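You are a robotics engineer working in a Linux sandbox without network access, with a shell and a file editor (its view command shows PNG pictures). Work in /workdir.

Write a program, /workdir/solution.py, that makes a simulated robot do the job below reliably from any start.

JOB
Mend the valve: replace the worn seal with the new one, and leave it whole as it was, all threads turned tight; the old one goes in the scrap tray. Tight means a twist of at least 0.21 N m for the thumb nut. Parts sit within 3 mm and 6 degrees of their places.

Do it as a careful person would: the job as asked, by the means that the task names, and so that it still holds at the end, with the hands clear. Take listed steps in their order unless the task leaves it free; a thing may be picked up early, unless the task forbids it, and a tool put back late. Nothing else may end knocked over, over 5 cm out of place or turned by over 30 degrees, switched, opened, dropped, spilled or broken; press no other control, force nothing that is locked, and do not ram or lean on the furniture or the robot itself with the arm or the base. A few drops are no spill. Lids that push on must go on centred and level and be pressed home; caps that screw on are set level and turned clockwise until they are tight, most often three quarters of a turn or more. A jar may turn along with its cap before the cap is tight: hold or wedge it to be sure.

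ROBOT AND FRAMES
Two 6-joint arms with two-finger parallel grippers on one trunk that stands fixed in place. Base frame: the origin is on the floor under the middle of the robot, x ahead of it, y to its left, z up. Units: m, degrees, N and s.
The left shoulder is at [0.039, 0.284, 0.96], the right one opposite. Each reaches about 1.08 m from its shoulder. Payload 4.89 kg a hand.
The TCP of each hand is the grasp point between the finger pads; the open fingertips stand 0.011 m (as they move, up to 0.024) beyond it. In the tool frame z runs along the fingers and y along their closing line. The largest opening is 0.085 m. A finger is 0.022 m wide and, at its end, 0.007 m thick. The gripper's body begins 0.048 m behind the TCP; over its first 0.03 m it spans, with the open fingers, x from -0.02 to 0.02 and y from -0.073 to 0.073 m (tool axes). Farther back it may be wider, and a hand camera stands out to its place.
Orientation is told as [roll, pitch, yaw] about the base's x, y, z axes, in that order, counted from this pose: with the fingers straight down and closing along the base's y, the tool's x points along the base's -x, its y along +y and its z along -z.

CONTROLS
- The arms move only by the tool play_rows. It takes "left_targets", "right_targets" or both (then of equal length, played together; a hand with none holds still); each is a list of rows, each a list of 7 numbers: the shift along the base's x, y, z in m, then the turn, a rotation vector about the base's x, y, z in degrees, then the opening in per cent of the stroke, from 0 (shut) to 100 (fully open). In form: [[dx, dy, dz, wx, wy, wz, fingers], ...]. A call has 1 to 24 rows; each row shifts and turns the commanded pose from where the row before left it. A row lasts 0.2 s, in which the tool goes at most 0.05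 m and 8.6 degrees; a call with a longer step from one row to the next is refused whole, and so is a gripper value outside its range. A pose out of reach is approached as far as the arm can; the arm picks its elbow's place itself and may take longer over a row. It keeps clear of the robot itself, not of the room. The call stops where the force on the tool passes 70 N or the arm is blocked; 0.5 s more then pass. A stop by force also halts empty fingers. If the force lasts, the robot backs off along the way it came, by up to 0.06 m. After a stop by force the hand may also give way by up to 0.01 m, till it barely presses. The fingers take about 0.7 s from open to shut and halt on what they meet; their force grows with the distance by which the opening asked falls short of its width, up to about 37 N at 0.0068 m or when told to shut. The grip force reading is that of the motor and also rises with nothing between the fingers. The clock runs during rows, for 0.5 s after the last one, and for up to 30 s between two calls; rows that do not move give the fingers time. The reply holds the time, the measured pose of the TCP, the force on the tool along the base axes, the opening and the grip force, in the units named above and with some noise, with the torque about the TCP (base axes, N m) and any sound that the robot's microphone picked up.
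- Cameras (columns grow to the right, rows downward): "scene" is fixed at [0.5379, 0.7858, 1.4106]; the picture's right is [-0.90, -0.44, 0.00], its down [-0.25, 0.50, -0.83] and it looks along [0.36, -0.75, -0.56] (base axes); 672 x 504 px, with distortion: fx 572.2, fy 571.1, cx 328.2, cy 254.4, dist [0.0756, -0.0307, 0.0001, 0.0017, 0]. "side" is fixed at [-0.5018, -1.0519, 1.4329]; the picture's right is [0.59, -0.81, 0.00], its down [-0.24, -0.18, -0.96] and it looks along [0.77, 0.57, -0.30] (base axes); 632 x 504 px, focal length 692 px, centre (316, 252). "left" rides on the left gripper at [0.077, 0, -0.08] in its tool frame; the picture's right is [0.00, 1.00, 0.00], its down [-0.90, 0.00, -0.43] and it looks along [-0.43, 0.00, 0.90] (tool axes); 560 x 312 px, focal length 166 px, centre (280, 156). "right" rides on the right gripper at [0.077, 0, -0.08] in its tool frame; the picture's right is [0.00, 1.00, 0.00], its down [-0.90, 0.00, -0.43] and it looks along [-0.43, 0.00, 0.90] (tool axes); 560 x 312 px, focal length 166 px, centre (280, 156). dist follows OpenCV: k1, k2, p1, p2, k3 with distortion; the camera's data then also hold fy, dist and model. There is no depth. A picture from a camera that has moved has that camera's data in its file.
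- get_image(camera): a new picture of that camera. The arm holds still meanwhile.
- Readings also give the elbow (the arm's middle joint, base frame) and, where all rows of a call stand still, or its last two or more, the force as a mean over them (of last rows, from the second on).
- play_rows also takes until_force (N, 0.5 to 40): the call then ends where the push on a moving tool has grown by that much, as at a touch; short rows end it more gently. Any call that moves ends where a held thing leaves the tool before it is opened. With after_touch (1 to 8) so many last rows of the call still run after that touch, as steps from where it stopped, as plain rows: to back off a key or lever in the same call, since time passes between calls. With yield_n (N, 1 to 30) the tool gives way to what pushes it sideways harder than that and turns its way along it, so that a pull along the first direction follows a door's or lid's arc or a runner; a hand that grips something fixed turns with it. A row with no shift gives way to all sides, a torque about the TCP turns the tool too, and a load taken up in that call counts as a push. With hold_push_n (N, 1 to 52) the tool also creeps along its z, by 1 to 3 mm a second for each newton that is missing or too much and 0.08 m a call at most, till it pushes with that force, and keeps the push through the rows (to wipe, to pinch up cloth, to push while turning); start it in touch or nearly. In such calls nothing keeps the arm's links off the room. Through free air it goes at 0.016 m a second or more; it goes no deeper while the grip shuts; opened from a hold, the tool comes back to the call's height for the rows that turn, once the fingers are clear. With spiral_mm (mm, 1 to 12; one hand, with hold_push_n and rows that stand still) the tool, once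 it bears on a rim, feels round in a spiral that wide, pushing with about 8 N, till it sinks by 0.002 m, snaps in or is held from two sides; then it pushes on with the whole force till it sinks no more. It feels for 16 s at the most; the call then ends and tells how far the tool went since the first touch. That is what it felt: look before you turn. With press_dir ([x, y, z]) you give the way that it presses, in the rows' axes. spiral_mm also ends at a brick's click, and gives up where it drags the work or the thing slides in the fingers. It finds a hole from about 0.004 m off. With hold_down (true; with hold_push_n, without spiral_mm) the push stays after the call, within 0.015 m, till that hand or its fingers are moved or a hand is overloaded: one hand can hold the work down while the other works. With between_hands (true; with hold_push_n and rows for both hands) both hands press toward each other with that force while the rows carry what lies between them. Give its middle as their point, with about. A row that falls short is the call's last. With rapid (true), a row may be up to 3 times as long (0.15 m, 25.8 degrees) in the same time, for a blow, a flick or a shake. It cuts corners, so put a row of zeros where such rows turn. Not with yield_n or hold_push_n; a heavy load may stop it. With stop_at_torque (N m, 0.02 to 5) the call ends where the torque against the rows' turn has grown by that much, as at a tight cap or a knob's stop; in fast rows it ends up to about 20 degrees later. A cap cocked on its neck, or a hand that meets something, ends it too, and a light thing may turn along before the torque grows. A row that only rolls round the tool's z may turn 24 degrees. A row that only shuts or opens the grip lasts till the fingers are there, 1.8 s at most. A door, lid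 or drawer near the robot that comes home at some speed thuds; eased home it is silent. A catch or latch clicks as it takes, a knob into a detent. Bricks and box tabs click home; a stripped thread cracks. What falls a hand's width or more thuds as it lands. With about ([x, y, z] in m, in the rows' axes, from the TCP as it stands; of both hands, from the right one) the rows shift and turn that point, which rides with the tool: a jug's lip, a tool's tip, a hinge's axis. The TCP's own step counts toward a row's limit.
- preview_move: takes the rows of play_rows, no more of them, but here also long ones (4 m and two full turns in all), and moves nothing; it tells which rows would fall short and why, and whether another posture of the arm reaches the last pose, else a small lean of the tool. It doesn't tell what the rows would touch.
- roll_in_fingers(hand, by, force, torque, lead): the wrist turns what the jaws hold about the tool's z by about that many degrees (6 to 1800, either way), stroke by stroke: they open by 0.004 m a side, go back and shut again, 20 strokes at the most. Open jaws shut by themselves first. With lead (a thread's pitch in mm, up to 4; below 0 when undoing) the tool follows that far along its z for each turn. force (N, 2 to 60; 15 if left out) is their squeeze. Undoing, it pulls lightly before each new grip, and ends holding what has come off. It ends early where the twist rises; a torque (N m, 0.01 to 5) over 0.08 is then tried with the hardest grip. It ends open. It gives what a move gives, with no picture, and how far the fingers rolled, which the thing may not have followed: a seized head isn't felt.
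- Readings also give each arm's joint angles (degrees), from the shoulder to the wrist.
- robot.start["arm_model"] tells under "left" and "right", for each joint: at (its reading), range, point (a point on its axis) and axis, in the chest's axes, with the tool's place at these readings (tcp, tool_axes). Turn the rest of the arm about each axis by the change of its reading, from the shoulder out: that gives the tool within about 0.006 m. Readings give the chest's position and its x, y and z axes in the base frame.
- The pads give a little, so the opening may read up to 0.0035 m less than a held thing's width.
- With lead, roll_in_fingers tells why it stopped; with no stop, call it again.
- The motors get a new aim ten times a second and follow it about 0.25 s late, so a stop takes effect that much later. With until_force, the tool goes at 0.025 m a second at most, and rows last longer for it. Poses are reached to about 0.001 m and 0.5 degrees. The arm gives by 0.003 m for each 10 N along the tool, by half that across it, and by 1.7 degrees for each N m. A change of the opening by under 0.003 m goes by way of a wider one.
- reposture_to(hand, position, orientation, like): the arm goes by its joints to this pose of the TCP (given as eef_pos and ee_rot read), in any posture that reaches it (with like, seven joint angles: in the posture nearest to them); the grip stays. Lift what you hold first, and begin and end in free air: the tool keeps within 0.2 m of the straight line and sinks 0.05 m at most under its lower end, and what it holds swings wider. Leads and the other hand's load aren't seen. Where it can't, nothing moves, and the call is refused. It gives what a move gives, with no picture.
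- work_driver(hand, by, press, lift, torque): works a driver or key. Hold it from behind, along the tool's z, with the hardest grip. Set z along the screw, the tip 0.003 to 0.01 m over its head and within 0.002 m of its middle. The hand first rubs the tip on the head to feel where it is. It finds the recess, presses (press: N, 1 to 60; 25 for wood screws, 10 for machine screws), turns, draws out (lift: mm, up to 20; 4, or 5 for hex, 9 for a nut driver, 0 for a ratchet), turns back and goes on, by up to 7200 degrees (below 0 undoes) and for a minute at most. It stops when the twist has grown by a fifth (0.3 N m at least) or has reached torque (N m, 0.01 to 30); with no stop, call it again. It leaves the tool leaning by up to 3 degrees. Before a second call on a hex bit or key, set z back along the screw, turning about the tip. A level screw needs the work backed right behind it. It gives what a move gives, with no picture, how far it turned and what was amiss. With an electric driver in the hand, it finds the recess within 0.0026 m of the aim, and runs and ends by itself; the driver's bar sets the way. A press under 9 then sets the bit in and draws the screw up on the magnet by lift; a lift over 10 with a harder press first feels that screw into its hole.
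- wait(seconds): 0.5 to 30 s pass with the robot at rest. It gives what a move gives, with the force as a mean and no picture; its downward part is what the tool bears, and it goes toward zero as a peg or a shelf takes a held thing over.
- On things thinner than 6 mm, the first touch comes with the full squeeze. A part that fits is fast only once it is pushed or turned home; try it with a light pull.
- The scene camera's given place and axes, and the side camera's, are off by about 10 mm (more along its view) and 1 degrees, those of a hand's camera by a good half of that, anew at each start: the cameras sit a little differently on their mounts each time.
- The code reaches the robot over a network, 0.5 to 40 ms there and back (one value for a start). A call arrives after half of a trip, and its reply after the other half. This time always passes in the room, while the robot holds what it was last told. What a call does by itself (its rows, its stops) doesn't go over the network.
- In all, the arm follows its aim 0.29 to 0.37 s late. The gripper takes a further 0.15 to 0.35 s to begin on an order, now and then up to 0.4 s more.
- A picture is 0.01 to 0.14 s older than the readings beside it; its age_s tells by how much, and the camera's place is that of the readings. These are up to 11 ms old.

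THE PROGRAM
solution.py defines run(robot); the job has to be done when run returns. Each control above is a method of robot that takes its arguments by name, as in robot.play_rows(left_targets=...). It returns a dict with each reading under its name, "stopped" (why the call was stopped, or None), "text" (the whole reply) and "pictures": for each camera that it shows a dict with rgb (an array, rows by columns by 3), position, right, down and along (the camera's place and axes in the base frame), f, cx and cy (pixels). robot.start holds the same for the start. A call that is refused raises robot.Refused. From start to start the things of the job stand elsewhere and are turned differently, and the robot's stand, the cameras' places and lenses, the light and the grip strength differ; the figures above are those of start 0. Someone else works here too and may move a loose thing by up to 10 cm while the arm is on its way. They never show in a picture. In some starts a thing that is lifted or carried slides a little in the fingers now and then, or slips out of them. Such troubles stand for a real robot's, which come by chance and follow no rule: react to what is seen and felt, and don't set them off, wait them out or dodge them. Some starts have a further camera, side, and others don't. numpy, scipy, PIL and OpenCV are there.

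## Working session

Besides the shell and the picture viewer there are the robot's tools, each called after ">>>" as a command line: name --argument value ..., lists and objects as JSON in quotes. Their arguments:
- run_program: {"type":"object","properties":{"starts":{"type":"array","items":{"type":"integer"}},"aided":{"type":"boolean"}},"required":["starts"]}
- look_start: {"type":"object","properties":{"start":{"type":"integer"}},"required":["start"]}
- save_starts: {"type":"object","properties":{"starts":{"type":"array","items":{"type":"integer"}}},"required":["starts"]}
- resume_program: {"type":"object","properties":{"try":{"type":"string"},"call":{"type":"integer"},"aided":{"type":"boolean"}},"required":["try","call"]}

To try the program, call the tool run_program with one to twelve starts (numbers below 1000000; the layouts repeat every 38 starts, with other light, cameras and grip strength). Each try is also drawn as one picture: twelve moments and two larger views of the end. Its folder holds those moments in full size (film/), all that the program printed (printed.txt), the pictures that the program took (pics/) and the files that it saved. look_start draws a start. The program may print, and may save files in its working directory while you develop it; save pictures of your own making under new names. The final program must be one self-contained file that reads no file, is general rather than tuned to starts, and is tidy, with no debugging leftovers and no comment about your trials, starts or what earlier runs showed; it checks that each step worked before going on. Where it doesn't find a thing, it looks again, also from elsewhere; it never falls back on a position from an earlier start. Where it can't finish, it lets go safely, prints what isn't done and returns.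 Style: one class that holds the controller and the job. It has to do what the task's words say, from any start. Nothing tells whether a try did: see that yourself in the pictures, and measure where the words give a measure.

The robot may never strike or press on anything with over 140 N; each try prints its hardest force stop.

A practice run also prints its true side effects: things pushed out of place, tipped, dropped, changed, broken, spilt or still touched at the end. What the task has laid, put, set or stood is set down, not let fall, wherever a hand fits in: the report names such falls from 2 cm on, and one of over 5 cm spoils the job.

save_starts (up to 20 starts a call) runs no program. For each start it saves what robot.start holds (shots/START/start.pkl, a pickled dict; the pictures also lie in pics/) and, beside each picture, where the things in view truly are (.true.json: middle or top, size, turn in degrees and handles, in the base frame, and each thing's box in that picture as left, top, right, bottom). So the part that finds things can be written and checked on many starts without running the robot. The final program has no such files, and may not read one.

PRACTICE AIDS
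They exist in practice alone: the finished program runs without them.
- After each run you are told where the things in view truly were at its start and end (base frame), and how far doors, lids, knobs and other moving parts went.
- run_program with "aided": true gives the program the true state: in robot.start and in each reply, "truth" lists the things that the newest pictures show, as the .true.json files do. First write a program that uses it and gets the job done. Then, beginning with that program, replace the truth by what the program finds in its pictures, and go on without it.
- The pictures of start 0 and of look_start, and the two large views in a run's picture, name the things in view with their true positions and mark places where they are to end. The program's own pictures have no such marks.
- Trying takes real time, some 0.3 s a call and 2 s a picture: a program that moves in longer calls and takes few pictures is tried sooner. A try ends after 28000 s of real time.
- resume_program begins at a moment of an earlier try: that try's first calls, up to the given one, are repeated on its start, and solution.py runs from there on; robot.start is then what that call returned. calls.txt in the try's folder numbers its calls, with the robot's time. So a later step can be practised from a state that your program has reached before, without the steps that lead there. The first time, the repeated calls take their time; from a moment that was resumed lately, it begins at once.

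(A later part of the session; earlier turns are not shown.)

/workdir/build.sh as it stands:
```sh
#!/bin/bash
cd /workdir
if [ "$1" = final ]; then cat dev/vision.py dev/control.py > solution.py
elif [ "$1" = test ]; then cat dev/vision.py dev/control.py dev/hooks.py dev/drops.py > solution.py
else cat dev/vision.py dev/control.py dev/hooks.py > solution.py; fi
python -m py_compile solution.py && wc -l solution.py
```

```bash
cd /workdir && sed -n 270,397p dev/control.py; cat dev/hooks.py
```

```text
        return [place for place in recognise(views, item['part'], starts, LOOSE, least)
                if all(distance(place, twin) > 0.022 for twin in twins)]

    def inspect(self, item, rough):
        """Look closely, from two sides, at what may be the item; tells whether it is."""
        part, views, (x, y, z) = item['part'], [], rough[:3, 3]
        beyond = max(x - AISLE, 0)
        height = max(0.11, 1.4 * beyond)
        facing = pose(x - beyond, y, z + height, pitch=-np.degrees(np.arctan2(beyond, height)))
        for sign in (1, -1):
            viewpoint = facing @ pose(y=-0.02 * sign, yaw=35 * sign)
            while viewpoint[2, 3] < CRUISE and not self.clear(item, raised(viewpoint, -0.02), STROKE):
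                viewpoint = raised(viewpoint, 0.02)
            views.append(self.look_from(viewpoint))
        feet = [TABLE, *(LEDGES if sideways(rough, pose()) < 0.15 else ())]
        found = self.sightings(item, views, [rough] + guesses(views, part, (x, y), 0.05, feet, 3), 0.6)
        if found:
            self.note(item, views, found[0])
        return bool(found)

    def search(self, item):
        """Look for an item from above its last known place, then from higher up and from other places."""
        part, last = item['part'], item['place']
        x, y = min(last[0, 3], AISLE), last[1, 3]
        viewpoints = [(x, y, 0.12), (x - 0.06, y, 0.2), (x, y + 0.12, 0.14), (x, y - 0.12, 0.14), (-0.15, y, 0.14)]
        viewpoints += [(0.03, OUTWARD[self.side] * across, 0.2) for across in (-0.2, 0.0, 0.2, 0.4)]
        for viewpoint in viewpoints:
            view = self.look_from(pose(*viewpoint))
            starts = guesses_on_table(view, part, 0.25) + guesses([view], part, (0, 0), 0.13, LEDGES, 12 if part is NUT else 5)
            found = self.sightings(item, [view], starts, 0.5)
            for _ in range(2):
                if found:
                    if self.inspect(item, found[0]):
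                        return
                    found = [place for place in found if sideways(place, found[0]) > 0.04]
        item['side'] = other(self.side)
        raise RuntimeError(f"the {item['name']} is not to be seen")

    def find(self, item):
        """See where an item is now."""
        place, found = item['place'], []
        if item['sure']:
            if sideways(self.hand(), place) > 0.1:
                self.travel(pose(min(place[0, 3], AISLE), place[1, 3], 0.12))
            view = self.look()
            found = recognise([view], item['part'], [place])
        if found:
            self.note(item, [view], found[0])
        else:
            self.search(item)
        return item['place']

    def check_hold(self, item):
        if self.opening() < 0.004:
            raise RuntimeError(f"the {item['name']} has slipped out of the fingers")

    def measure_hold(self, item):
        """See how the item sits in the fingers now."""
        self.check_hold(item)
        view, part, hand = self.look(), item['part'], self.hand()
        pads = hand @ pose(z=-0.016)
        spread = (0.003, 0.0007, 0.003, 0.7, 4, 4 if part['period'] in (60, 180) else 0.3)      # flats can't turn in the fingers
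        slides = [pose()] + [pose(x, 0, z, 0, pitch) for x in (-0.005, 0, 0.005) for z in (0, -0.006) for pitch in (-12, 0, 12)]
        best, best_support = None, 0.45
        for slide in slides:
            place, _, support = fit([view], part, pads @ slide @ inv(pads) @ hand @ item['held'], spread, frame=pads)
            if support > best_support and colour_share(view, part, place) > 0.3:
                best, best_support = place, support + 0.03
            if best_support > 0.7:
                break
        if best is None:
            raise RuntimeError(f"the {item['name']} is not seen in the fingers")
        item['held'] = inv(hand) @ best

    # ------------------------------------------------------------ planning

    def others(self, item):
        return [thing for thing in self.items.values() if thing is not item and thing['place'] is not None]

    def parking(self, item):
        """A free spot on the table, on the side of the hand at work."""
        part, sign = item['part'], OUTWARD[self.side]
        taken = cKDTree(np.vstack([outline(TRAY, self.tray)] + [outline(thing['part'], thing['place']) for thing in self.others(item)])[:, :2])
        wish = pose(item['parking'][0], sign * item['parking'][1], TABLE)
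        depth = part['edges'][:, 0]
        spots = [pose(x, sign * y, TABLE) for x in np.arange(-0.06, 0.09, 0.02) for y in np.arange(0.22, 0.55, 0.02)
                 if x + depth.min() > -0.11 and x + depth.max() < 0.12]
        return min(spots, key=lambda spot: distance(spot, wish) + 20 * max(0, 0.033 - taken.query(outline(part, spot)[:, :2])[0].min()))

    def clear(self, item, hand, opening):
        """Whether the hand, in a pose, keeps off the table, the valve, the card and the other parts."""
        points = apply(hand, hand_outline(opening))
        return ((points[:, 2] > relief(*points[:, :2].T) - 0.0008).all()
                and (hand @ pose(z=0.24))[0, 3] < max(hand[0, 3], AISLE) + 0.04
                and not any(covers(thing['part'], apply(inv(thing['place']), points)) for thing in self.others(item)))

    def plan(self, item, goal):
        """Choose how to grip an item and where to take it: its pose in the hand, its width, and that place.

        The place is the goal if that can be done, else one on the table where the item lies better than now.
        """
        part, place, spot = item['part'], item['place'], self.parking(item)
        way, yaws, options, known = lie_of(part, place), range(-150, 181, 30), [], {}
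        for index, (grip, width) in enumerate(way['grips']):
            ends = [(0, goal)] if upright(part, place) and index == 0 else []
            ends += [(1000, stood(part, pose(yaw=yaw) @ righting @ inv(grip), spot)) for righting in part['rightings']
                     if (righting @ inv(grip))[2, 2] > way['rest'][2, 2] + 0.3 for yaw in yaws]
            ends += [(2000 + 3 * abs(yaw), spot @ pose(yaw=yaw) @ way['rest']) for yaw in yaws]
            for tilt in TILTS:
                held = holding(grip, width, tilt)
                for cost, end in ends:
                    hands = [frame @ inv(held) for frame in (place, end)]
                    if all(lean_of(hand) < 66 and abs(self.wrist(hand)) < 155 for hand in hands):
                        cost += abs(tilt - 5) + sum(0.04 * lean_of(hand) ** 2 + 0.3 * abs(self.wrist(hand)) for hand in hands)
                        options.append((cost, held, width, end, hands))

        def within_reach(hand):
            key = hand.round(4).tobytes()
            if key not in known:
                known[key] = self.reaches(hand)
            return known[key]

        for _, held, width, end, (grasp, arrival) in sorted(options, key=lambda option: option[0]):
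            if (self.clear(item, arrival, width + 0.005) and self.clear(item, grasp, width)
                    and all(self.clear(item, grasp @ pose(z=back), width + GAPE) for back in (0, HOVER / 2, HOVER))
                    and within_reach(grasp) and within_reach(arrival)):
                return held, width, end
        item['side'] = other(self.side)


# ================= development hooks =================
import pickle, time as _time, traceback
np.set_printoptions(precision=1, suppress=True, linewidth=220)
_LOG = open('log.txt', 'w')
_S = dict(n=0, truth=None, m=None, depth=0)
def _six(T): return np.r_[T[:3, 3] * 1000, Rotation.from_matrix(T[:3, :3]).as_rotvec(degrees=True)]
def _log(*a):
    m = _S['m']
    print('%7.1f' % (m.reading['time'] if m else 0), ' ' * _S['depth'], *a, file=_LOG, flush=True)
_print = print
def print(*a, **k):
    _print(*a, **k)
    if 'file' not in k: _log('PRINT', *a)
_NAMES = {'handle': 'valve handle', 'left nut': 'thumb nut', 'right nut': 'thumb nut', 'cover': 'valve cover', 'rotor': 'valve rotor', 'worn seal': 'worn seal', 'new seal': 'new seal'}
def _truth(item, place):
    m = _S['m']
    c = [t for t in _S['truth'] or [] if t['name'] == _NAMES[item['name']]]
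    if not c: return ''
    t = min(c, key=lambda t: distance(m.local(pose(*t['centre'])), place))
    P = pose(*t['centre'][:2], t['foot_top_z'][0], t['yaw'] + 90)
    if item['name'] == 'handle': P = pose(*t['centre'], t['yaw'] + 90, -t['tilt']) @ pose(.0285, 0, -.013)
    if t['tilt'] > 12: return 'truth centre %s yaw %.0f tilt %s' % (m.local(pose(*t['centre']))[:3, 3] * 1000, t['yaw'] + 90, t['tilt'])
    P = m.local(P)
    return 'truth yaw %.0f tilt %s err %s' % (yaw_of(P), t['tilt'], (place - P)[:3, 3] * 1000)
def _wrap(name, after=None):
    f = getattr(ValveMender, name); static = isinstance(ValveMender.__dict__[name], staticmethod)
    def g(self, *a, **k):
        _S['m'] = self
        tag = name + ' ' + ' '.join(x['name'] if isinstance(x, dict) and 'name' in x else x if isinstance(x, str) else '' for x in a)
        if after is None: _log('>', tag)
        _S['depth'] += 1
        try:
            r = f(*a, **k) if static else f(self, *a, **k)
        finally:
            _S['depth'] -= 1
        if after is not None:
            out = after(self, r, *a, **k)
            if out: _log(tag, out)
        return r
    setattr(ValveMender, name, g)
def _state(m):
    r, h = m.reading, m.side
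    return '%s %s F%s T%s op %.1f/%.0f' % (h[0], _six(m.hand()), r[h + '_force'], r[h + '_torque'], r[h + '_opening'] * 1000, r[h + '_grasp_force'])
def _played(m, r, steps, **k):
    extra = [x[:110] for x in m.reading['text'].split('\n') if not x.startswith(('left_', 'right_', 'chest', 'time', 'stopped')) and 'joints allow' not in x]
    return '%d %s %s %s %s' % (len(steps), k or '', _state(m), 'STOP ' + r[:150] if r else '', extra or '')
def _look(self):
    r = self.robot.get_image(camera=self.side); _S['truth'] = r.get('truth'); picture = r['pictures'][self.side]
    a = (picture, self.hand() @ self.mount[self.side], self.hand(), self.opening())
    _S['n'] += 1
    pickle.dump((dict(picture, rgb=cv2.imencode('.png', picture['rgb'])[1]), *a[1:], _S['truth'], self.valve.get(self.side)), open('v%03d.pkl' % _S['n'], 'wb'))
    _log('LOOK', _S['n'])
    return make_view(*a)
ValveMender.look = _look
_fit, _share, _recognise = fit, colour_share, recognise
def fit(*a, **k):
    r = _fit(*a, **k); _S['fits'] = _S.get('fits', []) + [(round(float(r[2]), 2), -1, r[0])]; return r
def colour_share(*a):
    r = _share(*a); f = _S['fits'][-1]; _S['fits'][-1] = (f[0], round(float(r), 2) if f[1] < 0 else min(f[1], round(float(r), 2)), f[2]); return r
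def _fits(part=None):
    f = sorted(_S.pop('fits', []), key=lambda x: -x[0] + (0 <= x[1] < .5))
    if part is not None:
        best = {}
        for x in f: best.setdefault([w is lie_of(part, x[2]) for w in part['lies']].index(True), x[:2])
        return '%s n%d' % (best, len(f))
    return str([x[:2] for x in f[:4]] + [len(f)])
def recognise(views, part, *a, **k):
    _S.pop('fits', None); t = _time.process_time(); r = _recognise(views, part, *a, **k)
    _log('recognise', part['colour'], _six(r[0]) if r else None, _fits(part), '%.1fs' % (_time.process_time() - t)); return r
for _n in ('take_off', 'scrap', 'put_in', 'fasten', 'survey', 'pick', 'set_down', 'insert', 'unscrew', 'screw_down', 'release', 'search', 'inspect'): _wrap(_n)
_wrap('play', _played)
_wrap('tighten', lambda m, r, *a: 'reached %.2f' % r)
_wrap('reaches', lambda m, r, t: '' if r else 'NO %s' % _six(t))
_wrap('plan', lambda m, r, item, goal: '%s grasp %s end %s hand %s' % ('GOAL' if r[2] is goal else 'OTHER', _six(item['place'] @ inv(r[0])), _six(r[2]), _six(r[2] @ inv(r[0]))))
_wrap('valve_in', lambda m, r, *a: '%s %s' % (None if r is None else _six(r), _fits()))
_wrap('calibrate', lambda m, r, side: '%s mount %s %s' % (_six(m.valve[m.side]), _six(m.mount[m.side]), _fits()))
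_wrap('note', lambda m, r, item, *a: '%s %s %s' % (_six(item['place']), _truth(item, item['place']), 'snap' if _S.pop('fits', None) else 'FREE'))
_wrap('measure_hold', lambda m, r, item: 'held %s %s %s' % (_six(item['held']), _fits(), _truth(item, m.hand() @ item['held'])))
def _job(m): m.work()
def run(robot):
    try:
        m = ValveMender(robot); _S['m'] = m; _job(m); print('time', m.reading['time'], 'pictures', _S['n'])
    except Exception:
        print(traceback.format_exc())
```

```bash
cd /workdir && cat dev/vision.py
```

```text
"""Replace the seal of a multiport valve with a two-armed robot.

The hand cameras are first calibrated on the closed valve. Every part is then found by its colour,
measured by fitting its edges, and measured once more in the fingers before it is fitted by touch.
Lengths are in m, angles in degrees, and poses are 4 x 4 matrices, told in the valve's frame.
"""
import cv2
import numpy as np
from numpy.linalg import inv, norm
from scipy.spatial import cKDTree
from scipy.spatial.transform import Rotation


# ---------------------------------------------------------------- poses

def pose(x=0.0, y=0.0, z=0.0, yaw=0.0, pitch=0.0, roll=0.0):
    """A shift, then turns about z, about the turned y and about the turned x."""
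    result = np.eye(4)
    result[:3, :3] = Rotation.from_euler('xyz', [roll, pitch, yaw], degrees=True).as_matrix()
    result[:3, 3] = x, y, z
    return result


def twist(step):
    """The pose made of a shift and a rotation vector."""
    result = np.eye(4)
    result[:3, :3] = Rotation.from_rotvec(step[3:], degrees=True).as_matrix()
    result[:3, 3] = step[:3]
    return result


def apply(frame, points):
    return points @ frame[:3, :3].T + frame[:3, 3]


def raised(frame, height):
    return pose(z=height) @ frame


def level(frame, yaw=0.0):
    return pose(*frame[:3, 3], yaw)


def distance(first, second):
    return norm((first - second)[:3, 3])


def sideways(first, second):
    return norm((first - second)[:2, 3])


def angle_between(first, second):
    return np.degrees(Rotation.from_matrix(first[:3, :3].T @ second[:3, :3]).magnitude())


def other(side):
    return 'left' if side == 'right' else 'right'


def yaw_of(frame):
    return np.degrees(np.arctan2(-frame[0, 1], frame[1, 1]))


def lean_of(frame):
    return np.degrees(np.arccos(np.clip(frame[2, 2], -1, 1)))


def wrap(angle, period=360.0):
    return (angle + period / 2) % period - period / 2


# ---------------------------------------------------------------- shapes

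def circle(radius, z, x=0.0, y=0.0):
    """Edge points and their tangents, as rows of six numbers."""
    angle = np.linspace(0, 2 * np.pi, int(np.clip(radius * 2000, 12, 110)), endpoint=False)
    cos, sin = np.cos(angle), np.sin(angle)
    return np.column_stack([x + radius * cos, y + radius * sin, z + 0 * cos, -sin, cos, 0 * cos])


def line(start, end):
    start, end = np.array(start, float), np.array(end, float)
    length = norm(end - start)
    count = max(4, int(length / 0.003))
    points = start + np.outer((np.arange(count) + 0.5) / count, end - start)
    return np.hstack([points, np.tile((end - start) / length, (count, 1))])


def rectangle(x0, x1, y0, y1, z):
    corners = [(x0, y0, z), (x1, y0, z), (x1, y1, z), (x0, y1, z)]
    return np.vstack([line(corners[i - 1], corners[i]) for i in range(4)])


def box(x0, x1, y0, y1, z0, z1):
    uprights = [line((x, y, z0), (x, y, z1)) for x in (x0, x1) for y in (y0, y1)]
    return np.vstack([rectangle(x0, x1, y0, y1, z0), rectangle(x0, x1, y0, y1, z1), *uprights])


def moved(edges, frame):
    return np.hstack([apply(frame, edges[:, :3]), edges[:, 3:] @ frame[:3, :3].T])


def cylinder(radius, z0, z1, x=0.0, y=0.0):
    """A solid: whether it is round, its lowest corner and its highest corner."""
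    return True, np.array([x - radius, y - radius, z0]), np.array([x + radius, y + radius, z1])


def block(x0, x1, y0, y1, z0, z1):
    return False, np.array([x0, y0, z0]), np.array([x1, y1, z1])


def hidden(solids, eye, points):
    """Which of the points lie behind one of the solids, seen from the eye."""
    rays = points - eye
    rays[np.abs(rays) < 1e-9] = 1e-9
    result = np.zeros(len(points), bool)
    for is_round, low, high in solids:
        low, high = low + 0.0003, high - 0.0003
        first, second = (low - eye) / rays, (high - eye) / rays
        enter, leave = np.minimum(first, second).max(1), np.maximum(first, second).min(1)
        if is_round:
            offset, flat = eye[:2] - (low + high)[:2] / 2, rays[:, :2]
            a, b = (flat ** 2).sum(1), flat @ offset
            root = np.sqrt(np.maximum(b ** 2 - a * (offset @ offset - (high[0] - low[0]) ** 2 / 4), 0))
            enter, leave = np.maximum(enter, (-b - root) / a), np.minimum(leave, (-b + root) / a)
        result |= (enter < leave) & (enter < 1) & (leave > 0)
    return result


def fingertip(opening):
    """How far the fingertips stand beyond the TCP."""
    return 0.024 - 0.013 * (opening / 0.085) ** 2.3


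def gripper_solids(opening):
    """The gripper, a little oversize, in the hand's frame: z up along the fingers, x away from the camera."""
    tip, gap = -fingertip(opening), opening / 2
    solids = [block(-0.03, 0.03, -0.08, 0.08, 0.046, 0.07)]
    for side in (1, -1):
        solids.append(block(-0.0125, 0.0125, *sorted([side * (gap - 0.0012), side * (gap + 0.011)]), tip - 0.0015, 0.05))
        solids.append(block(-0.016, 0.016, *sorted([side * (gap + 0.003), side * (gap + 0.022)]), tip + 0.026, 0.05))
        solids.append(block(-0.021, 0.021, *sorted([side * gap, side * (gap + 0.045)]), tip + 0.042, 0.06))
    return solids


def hand_outline(opening):
    """Points on the fingers, the gripper's body, the wrist and the camera, in the hand's frame."""
    gap = opening / 2
    rises, depths, widths = np.transpose([
        (0, 0.011, gap + 0.007), (0.025, 0.011, gap + 0.011), (0.05, 0.016, gap + 0.032), (0.08, 0.021, 0.053 + 0.55 * gap),
        (0.1, 0.038, 0.062 + 0.35 * gap), (0.15, 0.042, 0.045), (0.26, 0.065, 0.065)])
    points = [(x * np.interp(rise, rises, depths), y, rise - fingertip(opening))
              for rise in np.arange(0, 0.26, 0.01) for x in (-1, 0, 1)
              for y in np.linspace(-1, 1, 9) * np.interp(rise, rises, widths) if abs(y) > gap or rise > 0.065]
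    return np.vstack([points, box(-0.093, -0.061, -0.016, 0.016, 0.064, 0.096)[:, :3]])


# ---------------------------------------------------------------- the valve and its parts

# The valve's frame has its origin in the middle of the rim, x away from the robot and y along the two studs.
TABLE = -0.1
STUD_OFFSET, STUD_TOP = 0.08, 0.023
STUDS = (-STUD_OFFSET, STUD_OFFSET)


def relief(x, y):
    """The height of the valve's body, its pipes, its base plate and the table."""
    radius, heading = np.hypot(x, y), np.arctan2(y, -x)
    off_pipe = radius * abs(np.sin(np.radians(wrap(np.degrees(heading), 120))))
    return np.select([radius < 0.055, (radius < 0.072) | (np.hypot(x, abs(y) - STUD_OFFSET) < 0.016),
                      (radius < 0.105) & (off_pipe < 0.027), (abs(x) < 0.09) & (abs(y) < 0.11)],
                     [-0.028, 0, -0.033, -0.088], TABLE)


def lie(rest, grips, yaws=(0,)):
    """A way in which a part can lie: its pose on a level support, its grips and the turns to try when looking for it.

    A grip is the pose of the fingertips in the part's frame, and the part's width between them.
    """
    return dict(rest=rest, grips=grips, yaws=yaws)


def grips(width, height, turns=(0, 30, -30, 60, -60, 90, -90, 120, -120, 150, -150, 180), shift=0.0, frame=pose()):
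    return [(frame @ pose(yaw=turn) @ pose(shift, 0, height), width) for turn in turns]


def nut_lie(rest, turns, shift, yaws=(0,)):
    return lie(rest, grips(0.028, 0.0015, turns, shift, inv(rest)), yaws)


def handle_lie(roll, height, droop, hub_grips=()):
    lever_grips = grips(0.016, -0.002, (0, 180), frame=pose(-0.035, 0, 0.0155, roll=-roll))
    return lie(pose(z=height, pitch=-droop, roll=roll) @ pose(z=-0.0127), [*hub_grips, *lever_grips])


SPOKE = np.vstack([line((side, 0.015, 0.005), (side, 0.042, 0.005)) for side in (-0.0025, 0.0025)])
HANDLE_BLOCKS = [(-0.0137, 0.0137, -0.0137, 0.0137, 0, 0.0256), (-0.0846, 0, -0.0079, 0.0079, 0.0075, 0.0235),
                 (0, 0.0278, -0.004, 0.004, 0.0118, 0.0209)]

# A part's frame is at its foot, turned as in the valve. `top` is the height of its main upper face, `footprint` tells
# which points of that plane it covers, and it looks the same after a turn by `period`. Its first lie is the upright
# one, whose first grip is the one to fit it with. A `righting` is a turn of the grip that takes it to another lie.
NUT = dict(
    colour='yellow', top=0.017, period=0, radius=0.0145,
    footprint=lambda x, y: np.hypot(x, y) < 0.0145,
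    solids=[cylinder(0.0144, 0.006, 0.017), cylinder(0.008, 0, 0.017)],
    edges=np.vstack([circle(0.0144, 0.017), circle(0.0029, 0.017), circle(0.0144, 0.006), circle(0.008, 0), circle(0.0029, 0)]),
    lies=[lie(pose(), grips(0.028, 0.004)),
          nut_lie(pose(0.0115, 0, 0.0135, pitch=-90), (0, 180), 0, range(0, 360, 30)),
          nut_lie(pose(z=0.017, pitch=180), range(0, 360, 30), 0.003)],
    rightings=[pose(pitch=90), pose(pitch=-90)])
COVER = dict(
    colour='blue', top=0.009, period=180, radius=0.094,
    footprint=lambda x, y: (np.hypot(x, y) < 0.068) | (np.hypot(x, abs(y) - STUD_OFFSET) < 0.0135),
    solids=[cylinder(0.068, 0, 0.009), cylinder(0.02, 0, 0.029)] + [cylinder(0.0135, 0, 0.009, y=y) for y in STUDS],
    edges=np.vstack([circle(0.068, 0.009), circle(0.02, 0.029), circle(0.0097, 0.029)]
                    + [circle(radius, 0.009, y=y) for y in STUDS for radius in (0.0135, 0.0037)]),
    lies=[lie(pose(), grips(0.04, 0.0135))], rightings=[])
ROTOR = dict(
    colour='grey', top=0.019, period=90, radius=0.052,
    footprint=lambda x, y: np.hypot(x, y) < 0.052,
    solids=[cylinder(0.0083, 0, 0.058), block(-0.0055, 0.0055, -0.0055, 0.0055, 0, 0.074)],
    edges=np.vstack([circle(0.052, 0.019), circle(0.0083, 0.058), rectangle(-0.0055, 0.0055, -0.0055, 0.0055, 0.074)]),
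    lies=[lie(pose(), grips(0.011, 0.06, (0, 90, -90, 180)), range(0, 90, 15))], rightings=[])
NEW_SEAL = dict(
    colour='red', top=0.005, period=60, radius=0.053,
    footprint=lambda x, y: (np.hypot(x, y) < 0.053) & (
        (abs(np.hypot(x, y) - 0.028) > 0.017) | (np.hypot(x, y) * abs(np.sin(3 * np.arctan2(x, y))) < 0.009)),
    solids=[cylinder(0.011, 0, 0.02)],
    edges=np.vstack([circle(0.053, 0.005), circle(0.045, 0.005), circle(0.011, 0.02)]
                    + [moved(SPOKE, pose(yaw=yaw)) for yaw in range(0, 360, 60)]),
    lies=[lie(pose(), grips(0.022, 0.0065))], rightings=[])
WORN_SEAL = dict(NEW_SEAL, colour='grey')
HANDLE = dict(
    colour='grey', top=0.022, period=360, radius=0.086,
    footprint=lambda x, y: (np.maximum(abs(x), abs(y)) < 0.014) | ((abs(y) < 0.007) & (x > -0.086) & (x < 0.029)),
    solids=[block(*size) for size in HANDLE_BLOCKS],
    edges=np.vstack([box(*size) for size in HANDLE_BLOCKS] + [rectangle(-0.006, 0.006, -0.006, 0.006, 0)]),
    lies=[handle_lie(0, 0.0141, 6.3, grips(0.028, 0.003, (0, 180))), handle_lie(90, 0.0147, 4.3), handle_lie(-90, 0.0147, 4.3),
          handle_lie(180, 0.0132, 1.5)],
    rightings=[pose(roll=60), pose(roll=-60)])
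TRAY = dict(
    colour='yellow', top=0.024, bottom=0.002, period=90, radius=0.106,
    footprint=lambda x, y: np.maximum(abs(x), abs(y)) < 0.075,
    solids=[],
    edges=rectangle(-0.075, 0.075, -0.075, 0.075, 0.025),
    lies=[lie(pose(), [])])
CLOSED_VALVE = dict(
    COVER,
    footprint=lambda x, y: np.hypot(x, y) < 0.068, period=0,
    solids=[cylinder(0.068, 0, 0.009), block(-0.016, 0.031, -0.016, 0.016, 0, 0.061),
            block(-0.089, 0, -0.011, 0.011, 0.038, 0.058)] + [cylinder(0.0143, 0, 0.026, y=y) for y in STUDS],
    edges=np.vstack([circle(0.068, 0.009)] + [circle(radius, 0.026, y=y) for y in STUDS for radius in (0.0142, 0.0033)]))


def outline(part, place):
    return apply(place, part['edges'][:, :3])


def lie_of(part, place):
    return max(part['lies'], key=lambda way: way['rest'][2, :3] @ place[2, :3])


def upright(part, place):
    return lie_of(part, place) is part['lies'][0]


def squared(part, place):
    """Of the poses that an upright part looks the same in, the one that is turned least."""
    yaw = wrap(yaw_of(place), part['period']) if part['period'] else 0
    return place @ pose(yaw=yaw - yaw_of(place)) if upright(part, place) else place


def lowest(part, place):
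    return min(place[2, 3], outline(part, place)[:, 2].min())


def stood(part, attitude, spot):
    """The pose of a part that is turned like attitude, with its lowest point at the height of a spot, over that spot."""
    return pose(*(spot - attitude)[:2, 3], spot[2, 3] - lowest(part, attitude)) @ attitude


def holding(grip, width, tilt=0):
    """A part's pose in the hand that has it at a grip, with the fingers leaning away from the camera by tilt."""
    sin, cos = np.sin(np.radians(tilt)), np.cos(np.radians(tilt))
    return inv(grip @ pose(-0.021 * sin, 0, fingertip(width) * cos + 0.011 * abs(sin), pitch=-tilt))


def covers(part, points):
    """Whether one of the points, given in the part's frame, is inside the part."""
    x, y, z = points.T
    return (part['footprint'](x, y) & (z > 0) & (z < part['top'])).any() or any(
        (((points > low) & (points < high)).all(1)
         & (norm(points[:, :2] - (low + high)[:2] / 2, axis=1) < ((high - low)[0] / 2 if is_round else 1))).any()
        for is_round, low, high in part['solids'])


# ---------------------------------------------------------------- pictures

def likeness(log):
    """For each colour, how much each pixel has it, from 0 to 1. Grey is what is cooler than the wooden table."""
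    red, green, blue = np.moveaxis(log, -1, 0)
    cool = blue - red - np.percentile(blue - red, 25)
    values = dict(blue=(blue - red - 0.1) / 0.25,
                  red=(red - green - np.maximum(green - blue, 0) - 0.12) / 0.25,
                  yellow=(2 * green - red - blue - 0.12) / 0.22,
                  grey=np.minimum((cool - 0.08) / 0.16, (0.85 - cool) / 0.15))
    return {colour: np.clip(value, 0, 1).astype(np.float32) for colour, value in values.items()}


def camera_of(picture):
    camera = pose(*picture['position'])
    camera[:3, :3] = Rotation.from_matrix(np.column_stack([picture['right'], picture['down'], picture['along']])).as_matrix()
    return camera


def make_view(picture, camera, hand=None, opening=None):
    """A picture made ready for measuring; hand is the pose of the hand that carries its camera."""
    rgb = picture['rgb']
    matrix = np.array([[picture['f'], 0, picture['cx'] - 0.5], [0, picture.get('fy', picture['f']), picture['cy'] - 0.5], [0, 0, 1]])
    if picture.get('dist') is not None:
        rgb = cv2.undistort(rgb, matrix, np.array(picture['dist'], float))
    light = rgb.astype(np.float32) + 12
    return dict(likeness=likeness(np.log(light)), tone=np.sqrt(light), matrix=matrix, camera=camera,
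                hand=hand, gripper=[] if hand is None else gripper_solids(opening))


def project(view, points, camera=None):
    local = apply(inv(view['camera'] if camera is None else camera), points)
    return (local @ view['matrix'].T)[:, :2] / np.maximum(local[:, 2:], 1e-3)


def in_sight(view, points):
    """Which points fall in the picture and clear of the gripper."""
    height, width = view['tone'].shape[:2]
    pixels = project(view, points)
    result = ((pixels > 3) & (pixels < [width - 4, height - 4])).all(1)
    if view['gripper']:
        to_hand = inv(view['hand'])
        result[result] = ~hidden(view['gripper'], apply(to_hand, view['camera'][:3, 3]), apply(to_hand, points[result]))
    return result


def behind_valve(eye, points):
    """Which of the points the valve's body hides."""
    rays = (eye - points) / norm(eye - points, axis=1, keepdims=True)
    x, y, z = (points + np.geomspace(0.003, 0.11, 18)[:, None, None] * rays).T
    return (z < relief(x, y) - 0.002).any(1)


def sample(image, pixels):
    pixels = pixels.astype(np.float32)
    return cv2.remap(image, pixels[..., 0], pixels[..., 1], cv2.INTER_CUBIC, borderMode=cv2.BORDER_REPLICATE)


def candidates(views, part, around, span, foot, count=3):
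    """Poses of an upright part with its foot at a given height, within span of a point: (score, pose), best first."""
    cell = max(part['radius'] / 40, span / 170, 0.0008)
    margin = 0.012 + 2 * cell
    half = int((part['radius'] + margin) / cell)
    axis = np.arange(-int(span / cell) - half, int(span / cell) + half + 1) * cell
    x, y = np.meshgrid(around[0] + axis, around[1] + axis, indexing='ij')
    planes = [np.column_stack([x.ravel(), y.ravel(), np.full(x.size, foot + part[face])]) for face in ('top', 'bottom') if face in part]
    seen, like = np.zeros((2, *x.shape), np.float32)
    for view in views:
        weight = np.min([in_sight(view, points) for points in planes], 0).reshape(x.shape) / len(views)
        seen += weight
        like += weight * np.min([sample(view['likeness'][part['colour']], project(view, points).reshape(*x.shape, 2))
                                 for points in planes], 0)
    u, v = np.meshgrid(*[np.arange(-half, half + 1) * cell] * 2, indexing='ij')
    yaws = np.arange(0, max(part['period'], 1), 6.0) - part['period'] / 2
    scores = []
    for yaw in np.radians(yaws):
        inside = part['footprint'](u * np.cos(yaw) + v * np.sin(yaw), v * np.cos(yaw) - u * np.sin(yaw))
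        away = cv2.distanceTransform((~inside).astype(np.uint8), cv2.DIST_L2, 3) * cell
        means = []
        for mask in (inside, (away > 0) & (away < margin)):
            kernel = (mask / mask.sum()).astype(np.float32)
            share = cv2.matchTemplate(seen, kernel, cv2.TM_CCORR)
            means.append(cv2.matchTemplate(like, kernel, cv2.TM_CCORR) / np.maximum(share, 0.6))
        scores.append(means[0] - means[1])
    best, turn = np.max(scores, 0), np.argmax(scores, 0)
    result = []
    for _ in range(count):
        i, j = np.unravel_index(best.argmax(), best.shape)
        if best[i, j] < 0.2:
            break
        result.append((best[i, j], pose(x[i + half, j + half], y[i + half, j + half], foot, yaws[turn[i, j]])))
        cv2.circle(best, (int(j), int(i)), half // 2, 0, -1)
    return result


def colour_share(view, part, place):
    """How much of a part's upper face, where it is in sight, has the part's colour."""
    x, y = np.meshgrid(*[np.linspace(-part['radius'], part['radius'], 50)] * 2)
    inside = part['footprint'](x, y)
    points = apply(place, np.column_stack([x[inside], y[inside], np.full(inside.sum(), part['top'])]))
    points = points[in_sight(view, points) & ~behind_valve(view['camera'][:3, 3], points)]
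    if len(points) < 0.25 * inside.sum():
        return 0.0
    return sample(view['likeness'][part['colour']], project(view, points)[None]).mean()


def match_edges(view, part, place, camera, reach):
    """For each visible edge point: its index, the picture's edge within reach (pixels), its normal and strength."""
    edges = moved(part['edges'], place)
    eye = apply(inv(place), camera[:3, 3])
    visible = in_sight(dict(view, camera=camera), edges[:, :3]) & ~hidden(part['solids'], eye, part['edges'][:, :3])
    if part is not CLOSED_VALVE:
        visible &= ~behind_valve(camera[:3, 3], edges[:, :3])
    index = np.flatnonzero(visible)
    if not len(index):
        return index, np.zeros((0, 2)), np.zeros((0, 2)), np.zeros(0)
    pixels = project(view, edges[index, :3], camera)
    tangent = project(view, edges[index, :3] + 1e-4 * edges[index, 3:], camera) - pixels
    tangent /= norm(tangent, axis=1, keepdims=True) + 1e-12
    normal = tangent[:, ::-1] * [1, -1]
    offsets = np.arange(-reach - 1, reach + 1.01, 0.25)
    across = pixels[:, None] + offsets[None, :, None] * normal[:, None]
    profile = np.median([sample(view['tone'], across + shift * tangent[:, None]) for shift in (-1, 0, 1)], axis=0)
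    slope = norm(profile[:, 6:] - profile[:, :-6], axis=2)
    left, middle, right = slope[:, :-2], slope[:, 1:-1], slope[:, 2:]
    offsets = offsets[4:-4]
    merit = np.sqrt(middle) * (middle >= left) * (middle >= right) * np.exp(-(offsets / reach) ** 2)
    rows, peak = np.arange(len(index)), merit.argmax(1)
    left, middle, right = left[rows, peak], middle[rows, peak], right[rows, peak]
    shift = offsets[peak] + 0.125 * np.clip((right - left) / np.maximum(2 * middle - left - right, 1e-6), -1, 1)
    return index, pixels + shift[:, None] * normal, normal, middle * (merit[rows, peak] > 0)


def fit(views, part, start, spread, frame=None, mount_spread=(0,) * 6, reaches=(6, 4, 2.5, 1.5, 1.5)):
    """Fit a part's pose, and the cameras' common mounting error, to the edges in the views.

    The spreads tell how far each may shift and turn, the part's in the axes of frame. Returns the pose,
    the mounting error and the share of the visible edges that the pictures bear out.
    """
    frame = start if frame is None else frame
    local = inv(frame) @ start
    scale = np.array([*spread, *mount_spread], float)
    free = np.flatnonzero(scale)

    def state(values):
        steps = np.zeros(12)
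        steps[free] = values * scale[free]
        return frame @ twist(steps[:6]) @ local, twist(steps[6:])

    def misses(values):
        place, mount = state(values)
        return np.concatenate([
            ((project(view, apply(place, part['edges'][index, :3]), view['camera'] @ mount) - target) * normal).sum(1)
            for view, (index, target, normal, _) in zip(views, matches)])

    values = np.zeros(len(free))
    for reach in reaches:
        place, mount = state(values)
        matches = [match_edges(view, part, place, view['camera'] @ mount, reach) for view in views]
        trust = np.clip(np.concatenate([match[3] for match in matches]) / 1.5, 0, 1) ** 2
        for _ in range(4):
            miss = misses(values)
            slopes = np.column_stack([(misses(values + 1e-3 * unit) - miss) / 1e-3 for unit in np.eye(len(free))])
            weighted = slopes.T * trust / (1 + (miss / (0.25 * reach)) ** 2)
            values = values - np.linalg.solve(weighted @ slopes + np.eye(len(free)), weighted @ miss + values)
    support = np.sum(np.minimum(4 * trust, 1) * np.exp(-(misses(values) / 0.8) ** 2)) / max(len(trust), 0.3 * len(part['edges']))
    return *state(values), support


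FIRM, LOOSE = (0.004, 0.004, 0.0015, 0.7, 0.7, 5), (0.005, 0.005, 0.005, 6, 6, 8)     # spreads of a guess
LEDGES = (-0.088, -0.028, -0.012, 0, 0.012, 0.025, 0.04)        # heights at which a part may come to lie on the valve
LEANS = [pose()] + [pose(yaw=yaw, pitch=20) @ pose(yaw=-yaw) for yaw in range(0, 360, 60)]


def recognise(views, part, starts, spread=FIRM, least=0.45):
    """The poses, fitted from the starts, that the views bear out in edges and colour; the best comes first."""
    found = []
    for start in starts:
        place, _, support = fit(views, part, start, spread, frame=level(start))
        share = min(colour_share(view, part, place) for view in views)
        if support > least and share > 0.5:
            found.append((support + 0.1 * share, place))
    return [place for _, place in sorted(found, key=lambda pair: -pair[0])]


def guesses(views, part, around, span, feet, count):
    """Poses in which a part may lie near a point, with its foot at one of some heights; on the valve also askew."""
    found = [candidate for foot in feet for candidate in candidates(views, part, around, span, foot, count)]
    found.sort(key=lambda candidate: -candidate[0])
    places = [place for _, place in found if place[2, 3] > relief(*place[:2, 3]) - 0.03][:count]
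    return [level(place) @ lean @ pose(yaw=yaw_of(place) + yaw) @ way['rest'] for place in places
            for lean in (LEANS if place[2, 3] > TABLE and part is not NUT else LEANS[:1])
            for way in part['lies'] for yaw in way['yaws']]


def guesses_on_table(view, part, span):
    eye, axis = view['camera'][:3, 3], view['camera'][:3, 2]
    return guesses([view], part, eye + axis * (TABLE - eye[2]) / axis[2], span, [TABLE], 6)
```

```bash
cd /workdir && sed -i "s/^_PLAN = .*/_PLAN = {(15, -1): 'handle', (15, -2): 'big', 'other': 'nut'}/" dev/drops.py && ./build.sh test && tail -1 solution.py && python -c "import ast;ast.parse(open('solution.py').read())"
```

```text
1325 solution.py
_PLAN = {(15, -1): 'handle', (15, -2): 'big', 'other': 'nut'}
```

>>> run_program --starts '[8,9,5,18]' --aided true

```text
start 8: the program ran to its end; ended at 1286 s after 741 calls; force stops 0; side effects: valve handle is still touched; picture: runs/017_start8/film.png
truly, at the start (base frame, m): new seal middle [0.91, 0.356, 0.75], turned -41.0 degrees; valve cover middle [0.75, -0.05, 0.854], turned -90.0 degrees; valve handle middle [0.722, -0.05, 0.886], turned -90.0 degrees; thumb nut middle [0.75, 0.03, 0.857], turned -90.0 degrees; thumb nut middle [0.75, -0.13, 0.857], turned -90.0 degrees; scrap tray top [1.04, -0.38, 0.744], turned -90.0 degrees
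truly, at the end (base frame, m): new seal middle [0.91, 0.356, 0.75], turned -41.0 degrees; valve cover middle [0.75, -0.05, 0.854], turned -90.0 degrees; valve handle middle [0.725, -0.051, 0.906], turned 90.0 degrees; thumb nut middle [0.75, 0.03, 0.857], turned -90.0 degrees; thumb nut middle [0.75, -0.13, 0.857], turned -90.0 degrees; scrap tray top [1.04, -0.38, 0.744], turned -90.0 degrees; leaflet middle [1.148, -0.036, 0.873], turned -102.0 degrees
Trouble: the handle is not seen in the fingers.
Trouble: the handle does not go into its place.
Trouble: the handle does not go into its place.
Trouble: the handle does not go into its place.
Trouble: the handle does not go into its place.
Trouble: the handle does not go into its place.
Trouble: the handle does not go into its place.
time 1286.4 pictures 125

start 9: the program ran to its end; ended at 300 s after 182 calls; force stops 0; side effects: none; picture: runs/017_start9/film.png
truly, at the start (base frame, m): new seal middle [0.85, 0.244, 0.75], turned 28.0 degrees; valve cover middle [0.75, 0.0, 0.854], turned -90.0 degrees; valve handle middle [0.722, 0.0, 0.886], turned -90.0 degrees; thumb nut middle [0.75, 0.08, 0.857], turned -90.0 degrees; thumb nut middle [0.75, -0.08, 0.857], turned -90.0 degrees; scrap tray top [1.04, -0.33, 0.744], turned -90.0 degrees
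truly, at the end (base frame, m): new seal middle [0.85, 0.244, 0.75], turned 28.0 degrees; valve rotor middle [0.75, 0.0, 0.855], turned -90.0 degrees; valve cover middle [0.75, 0.0, 0.855], turned -90.0 degrees; valve handle middle [0.679, -0.276, 0.751], turned -95.0 degrees; thumb nut middle [0.75, 0.08, 0.857], turned -90.0 degrees; thumb nut middle [0.79, -0.222, 0.748], turned 69.0 degrees; scrap tray top [1.04, -0.33, 0.744], turned -90.0 degrees
Trouble: the right hand does not get at the right nut.
Trouble: the left hand does not get at the right nut.
Trouble: the right hand does not get at the right nut.
Trouble: the left hand does not get at the right nut.
Trouble: the right hand does not get at the right nut.
Trouble: the left hand does not get at the right nut.
time 300.4 pictures 32

start 5: the program ran to its end; ended at 1253 s after 894 calls; force stops 0; side effects: none; picture: runs/017_start5/film.png
truly, at the start (base frame, m): new seal middle [0.864, 0.19, 0.75], turned 112.0 degrees; valve cover middle [0.75, -0.1, 0.854], turned -90.0 degrees; valve handle middle [0.722, -0.1, 0.886], turned -90.0 degrees; thumb nut middle [0.75, -0.02, 0.857], turned -90.0 degrees; thumb nut middle [0.75, -0.18, 0.857], turned -90.0 degrees; scrap tray top [1.04, -0.43, 0.744], turned -90.0 degrees
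truly, at the end (base frame, m): new seal middle [0.864, 0.19, 0.75], turned 112.0 degrees; valve rotor middle [0.751, -0.1, 0.855], turned -90.0 degrees; valve cover middle [0.623, -0.219, 0.754], turned -59.0 degrees; valve handle middle [0.703, -0.378, 0.751], turned -89.0 degrees; thumb nut middle [0.791, 0.12, 0.748], turned -137.0 degrees; thumb nut middle [0.789, -0.319, 0.748], turned -157.0 degrees; scrap tray top [1.04, -0.43, 0.744], turned -90.0 degrees
Trouble: the cover is not to be seen.
Trouble: the cover is not to be seen.
Trouble: the cover is not to be seen.
Trouble: the cover is not to be seen.
Trouble: the cover is not to be seen.
Trouble: the cover is not to be seen.
time 1252.7 pictures 185

start 18: the program ran to its end; ended at 266 s after 165 calls; force stops 0; side effects: none; picture: runs/017_start18/film.png
truly, at the start (base frame, m): new seal middle [0.759, 0.172, 0.75], turned -97.0 degrees; valve cover middle [0.8, -0.05, 0.854], turned -90.0 degrees; valve handle middle [0.772, -0.05, 0.886], turned -90.0 degrees; thumb nut middle [0.8, 0.03, 0.857], turned -90.0 degrees; thumb nut middle [0.8, -0.13, 0.857], turned -90.0 degrees; scrap tray top [1.09, -0.38, 0.744], turned -90.0 degrees
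truly, at the end (base frame, m): new seal middle [0.759, 0.172, 0.75], turned -97.0 degrees; valve rotor middle [0.8, -0.05, 0.855], turned -90.0 degrees; valve cover middle [0.8, -0.05, 0.855], turned -90.0 degrees; valve handle middle [0.752, -0.34, 0.751], turned -90.0 degrees; thumb nut middle [0.8, 0.03, 0.857], turned -90.0 degrees; thumb nut middle [0.81, -0.319, 0.753], turned -161.0 degrees; scrap tray top [1.09, -0.38, 0.744], turned -90.0 degrees
Trouble: the right hand does not get at the right nut.
Trouble: the left hand does not get at the right nut.
Trouble: the right hand does not get at the right nut.
Trouble: the left hand does not get at the right nut.
Trouble: the right hand does not get at the right nut.
Trouble: the left hand does not get at the right nut.
time 266.0 pictures 24
```

```bash
cd /workdir; for s in 9 18; do echo == $s; grep -E "note|PRINT|OTHER|NO |DROP|RESULT|plan" runs/017_start$s/log.txt | cut -c1-190 | tail -22; done
```

```text
== 9
  231.6    note right nut   [ 237.3 -271.8  -86.9  -76.   -71.7  -69.1] truth centre [  33.  -281.8  -86.6] yaw 147 tilt 90 FREE
  231.6    reaches  NO [ 238.7 -247.2  -76.1  -32.8  -31.1  -89.2]
  231.6    reaches  NO [ 239.  -242.3  -79.5  -45.5   48.1   77.6]
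  231.6    reaches  NO [ 237.7 -264.5  -74.5    7.    -7.7   86.3]
  231.6    reaches  NO [ 237.6 -266.2  -74.    11.9   11.   -92.9]
  231.6    reaches  NO [ 238.7 -247.2  -76.1  -30.6   32.3   82.5]
  231.6    reaches  NO [ 237.5 -267.9  -73.7   14.6  -15.7   85.7]
  231.6    reaches  NO [ 237.3 -271.1  -73.7   22.1  -23.7   84.5]
  231.6    reaches  NO [ 237.3 -271.1  -73.7   24.1   22.4  -91.2]
  231.6   plan right nut  OTHER grasp [ 237.1 -274.   -74.6   29.6  -31.7   82.9] end [  40.  -231.5  -86.5  -69.3  -69.3  -69.3] hand [  40.  -234.8  -74.5   35.2  -35.2   84.9]
  260.7     note right nut   [  44.3 -289.4  -84.6  -26.9  -86.3  -27.2] truth centre [  33.  -281.8  -86.6] yaw 147 tilt 90 FREE
  260.7   plan right nut  OTHER grasp [  25.1 -276.2  -71.1  -10.4  -33.2  -33.5] end [  40. -220. -100.    0.    0.  -90.] hand [  40.  -233.1  -76.5   42.9   42.9  -82.4]
  267.8   note right nut   [  45.2 -290.4  -86.5  -28.5  -86.7  -28.5] truth centre [  33.  -281.8  -86.6] yaw 147 tilt 90 snap
  290.4  note right nut   [  39.9 -220.9 -106.     0.2   -0.2  -89.7] truth centre [  40.8 -221.8  -91.6] yaw 159 tilt 180 FREE
  290.4  PRINT Trouble: the right hand does not get at the right nut.
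  300.4  PRINT Trouble: the left hand does not get at the right nut.
  300.4  PRINT Trouble: the right hand does not get at the right nut.
  300.4  PRINT Trouble: the left hand does not get at the right nut.
  300.4  PRINT Trouble: the right hand does not get at the right nut.
  300.4  PRINT Trouble: the left hand does not get at the right nut.
  300.4  RESULT right nut tip False
  300.4  PRINT time 300.4 pictures 32
== 18
   67.5    plan handle  GOAL grasp [-0.9  0.  59.3  0.  -2.   0. ] end [ -18.6 -280.   -98.5    0.    -6.3    0. ] hand [ -21.5 -280.   -72.7    0.    -6.3    0. ]
   72.9    note handle   [ 0.7  0.3 33.3  0.  -2.   0.1] truth yaw -0 tilt 2 err [-0.2  0.2 -0.7] snap
   95.6   note handle   [ -18.1 -281.4  -98.5   -0.    -6.3   -0.3] truth yaw -0 tilt 6 err [-1.2  0.5  0.5] snap
   95.6    plan right nut  GOAL grasp [  0. -80.  36.   0.   0.   0.] end [  40. -220. -100.    0.    0.    0.] hand [  40. -220.  -73.    0.    0.    0.]
  100.7    note right nut   [ -0.3 -79.8   9.    0.    0.   -0. ] truth yaw -0 tilt 0 err [-0.1  0.1  0. ] snap
  219.9   note right nut   [  40.1 -219.2 -100.     0.     0.    -0. ] truth yaw -113 tilt 0 err [-0.3 -0.2  0. ] snap
  219.9   plan right nut  GOAL grasp [  40.1 -219.2  -73.     0.     0.     0. ] end [  40. -220. -100.    0.    0.    0.] hand [  40. -220.  -73.    0.    0.    0.]
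  222.6   note right nut   [  40.4 -219.3 -100.     0.     0.    -0. ] truth yaw -113 tilt 0 err [-0.1 -0.4  0. ] snap
  238.6  DROP right nut tip [ -16.  -283.8  -32.6   21.2   45.1  -46.9]
  259.7    note right nut   [  12.9 -275.8  -86.5  -50.7  -79.3  -50.7] truth centre [   9.4 -268.9  -87. ] yaw -71 tilt 90 snap
  259.7  PRINT Trouble: the right hand does not get at the right nut.
  266.0  PRINT Trouble: the left hand does not get at the right nut.
  266.0  PRINT Trouble: the right hand does not get at the right nut.
  266.0  PRINT Trouble: the left hand does not get at the right nut.
  266.0  PRINT Trouble: the right hand does not get at the right nut.
  266.0  PRINT Trouble: the left hand does not get at the right nut.
  266.0  RESULT right nut tip False
  266.0  PRINT time 266.0 pictures 24
```

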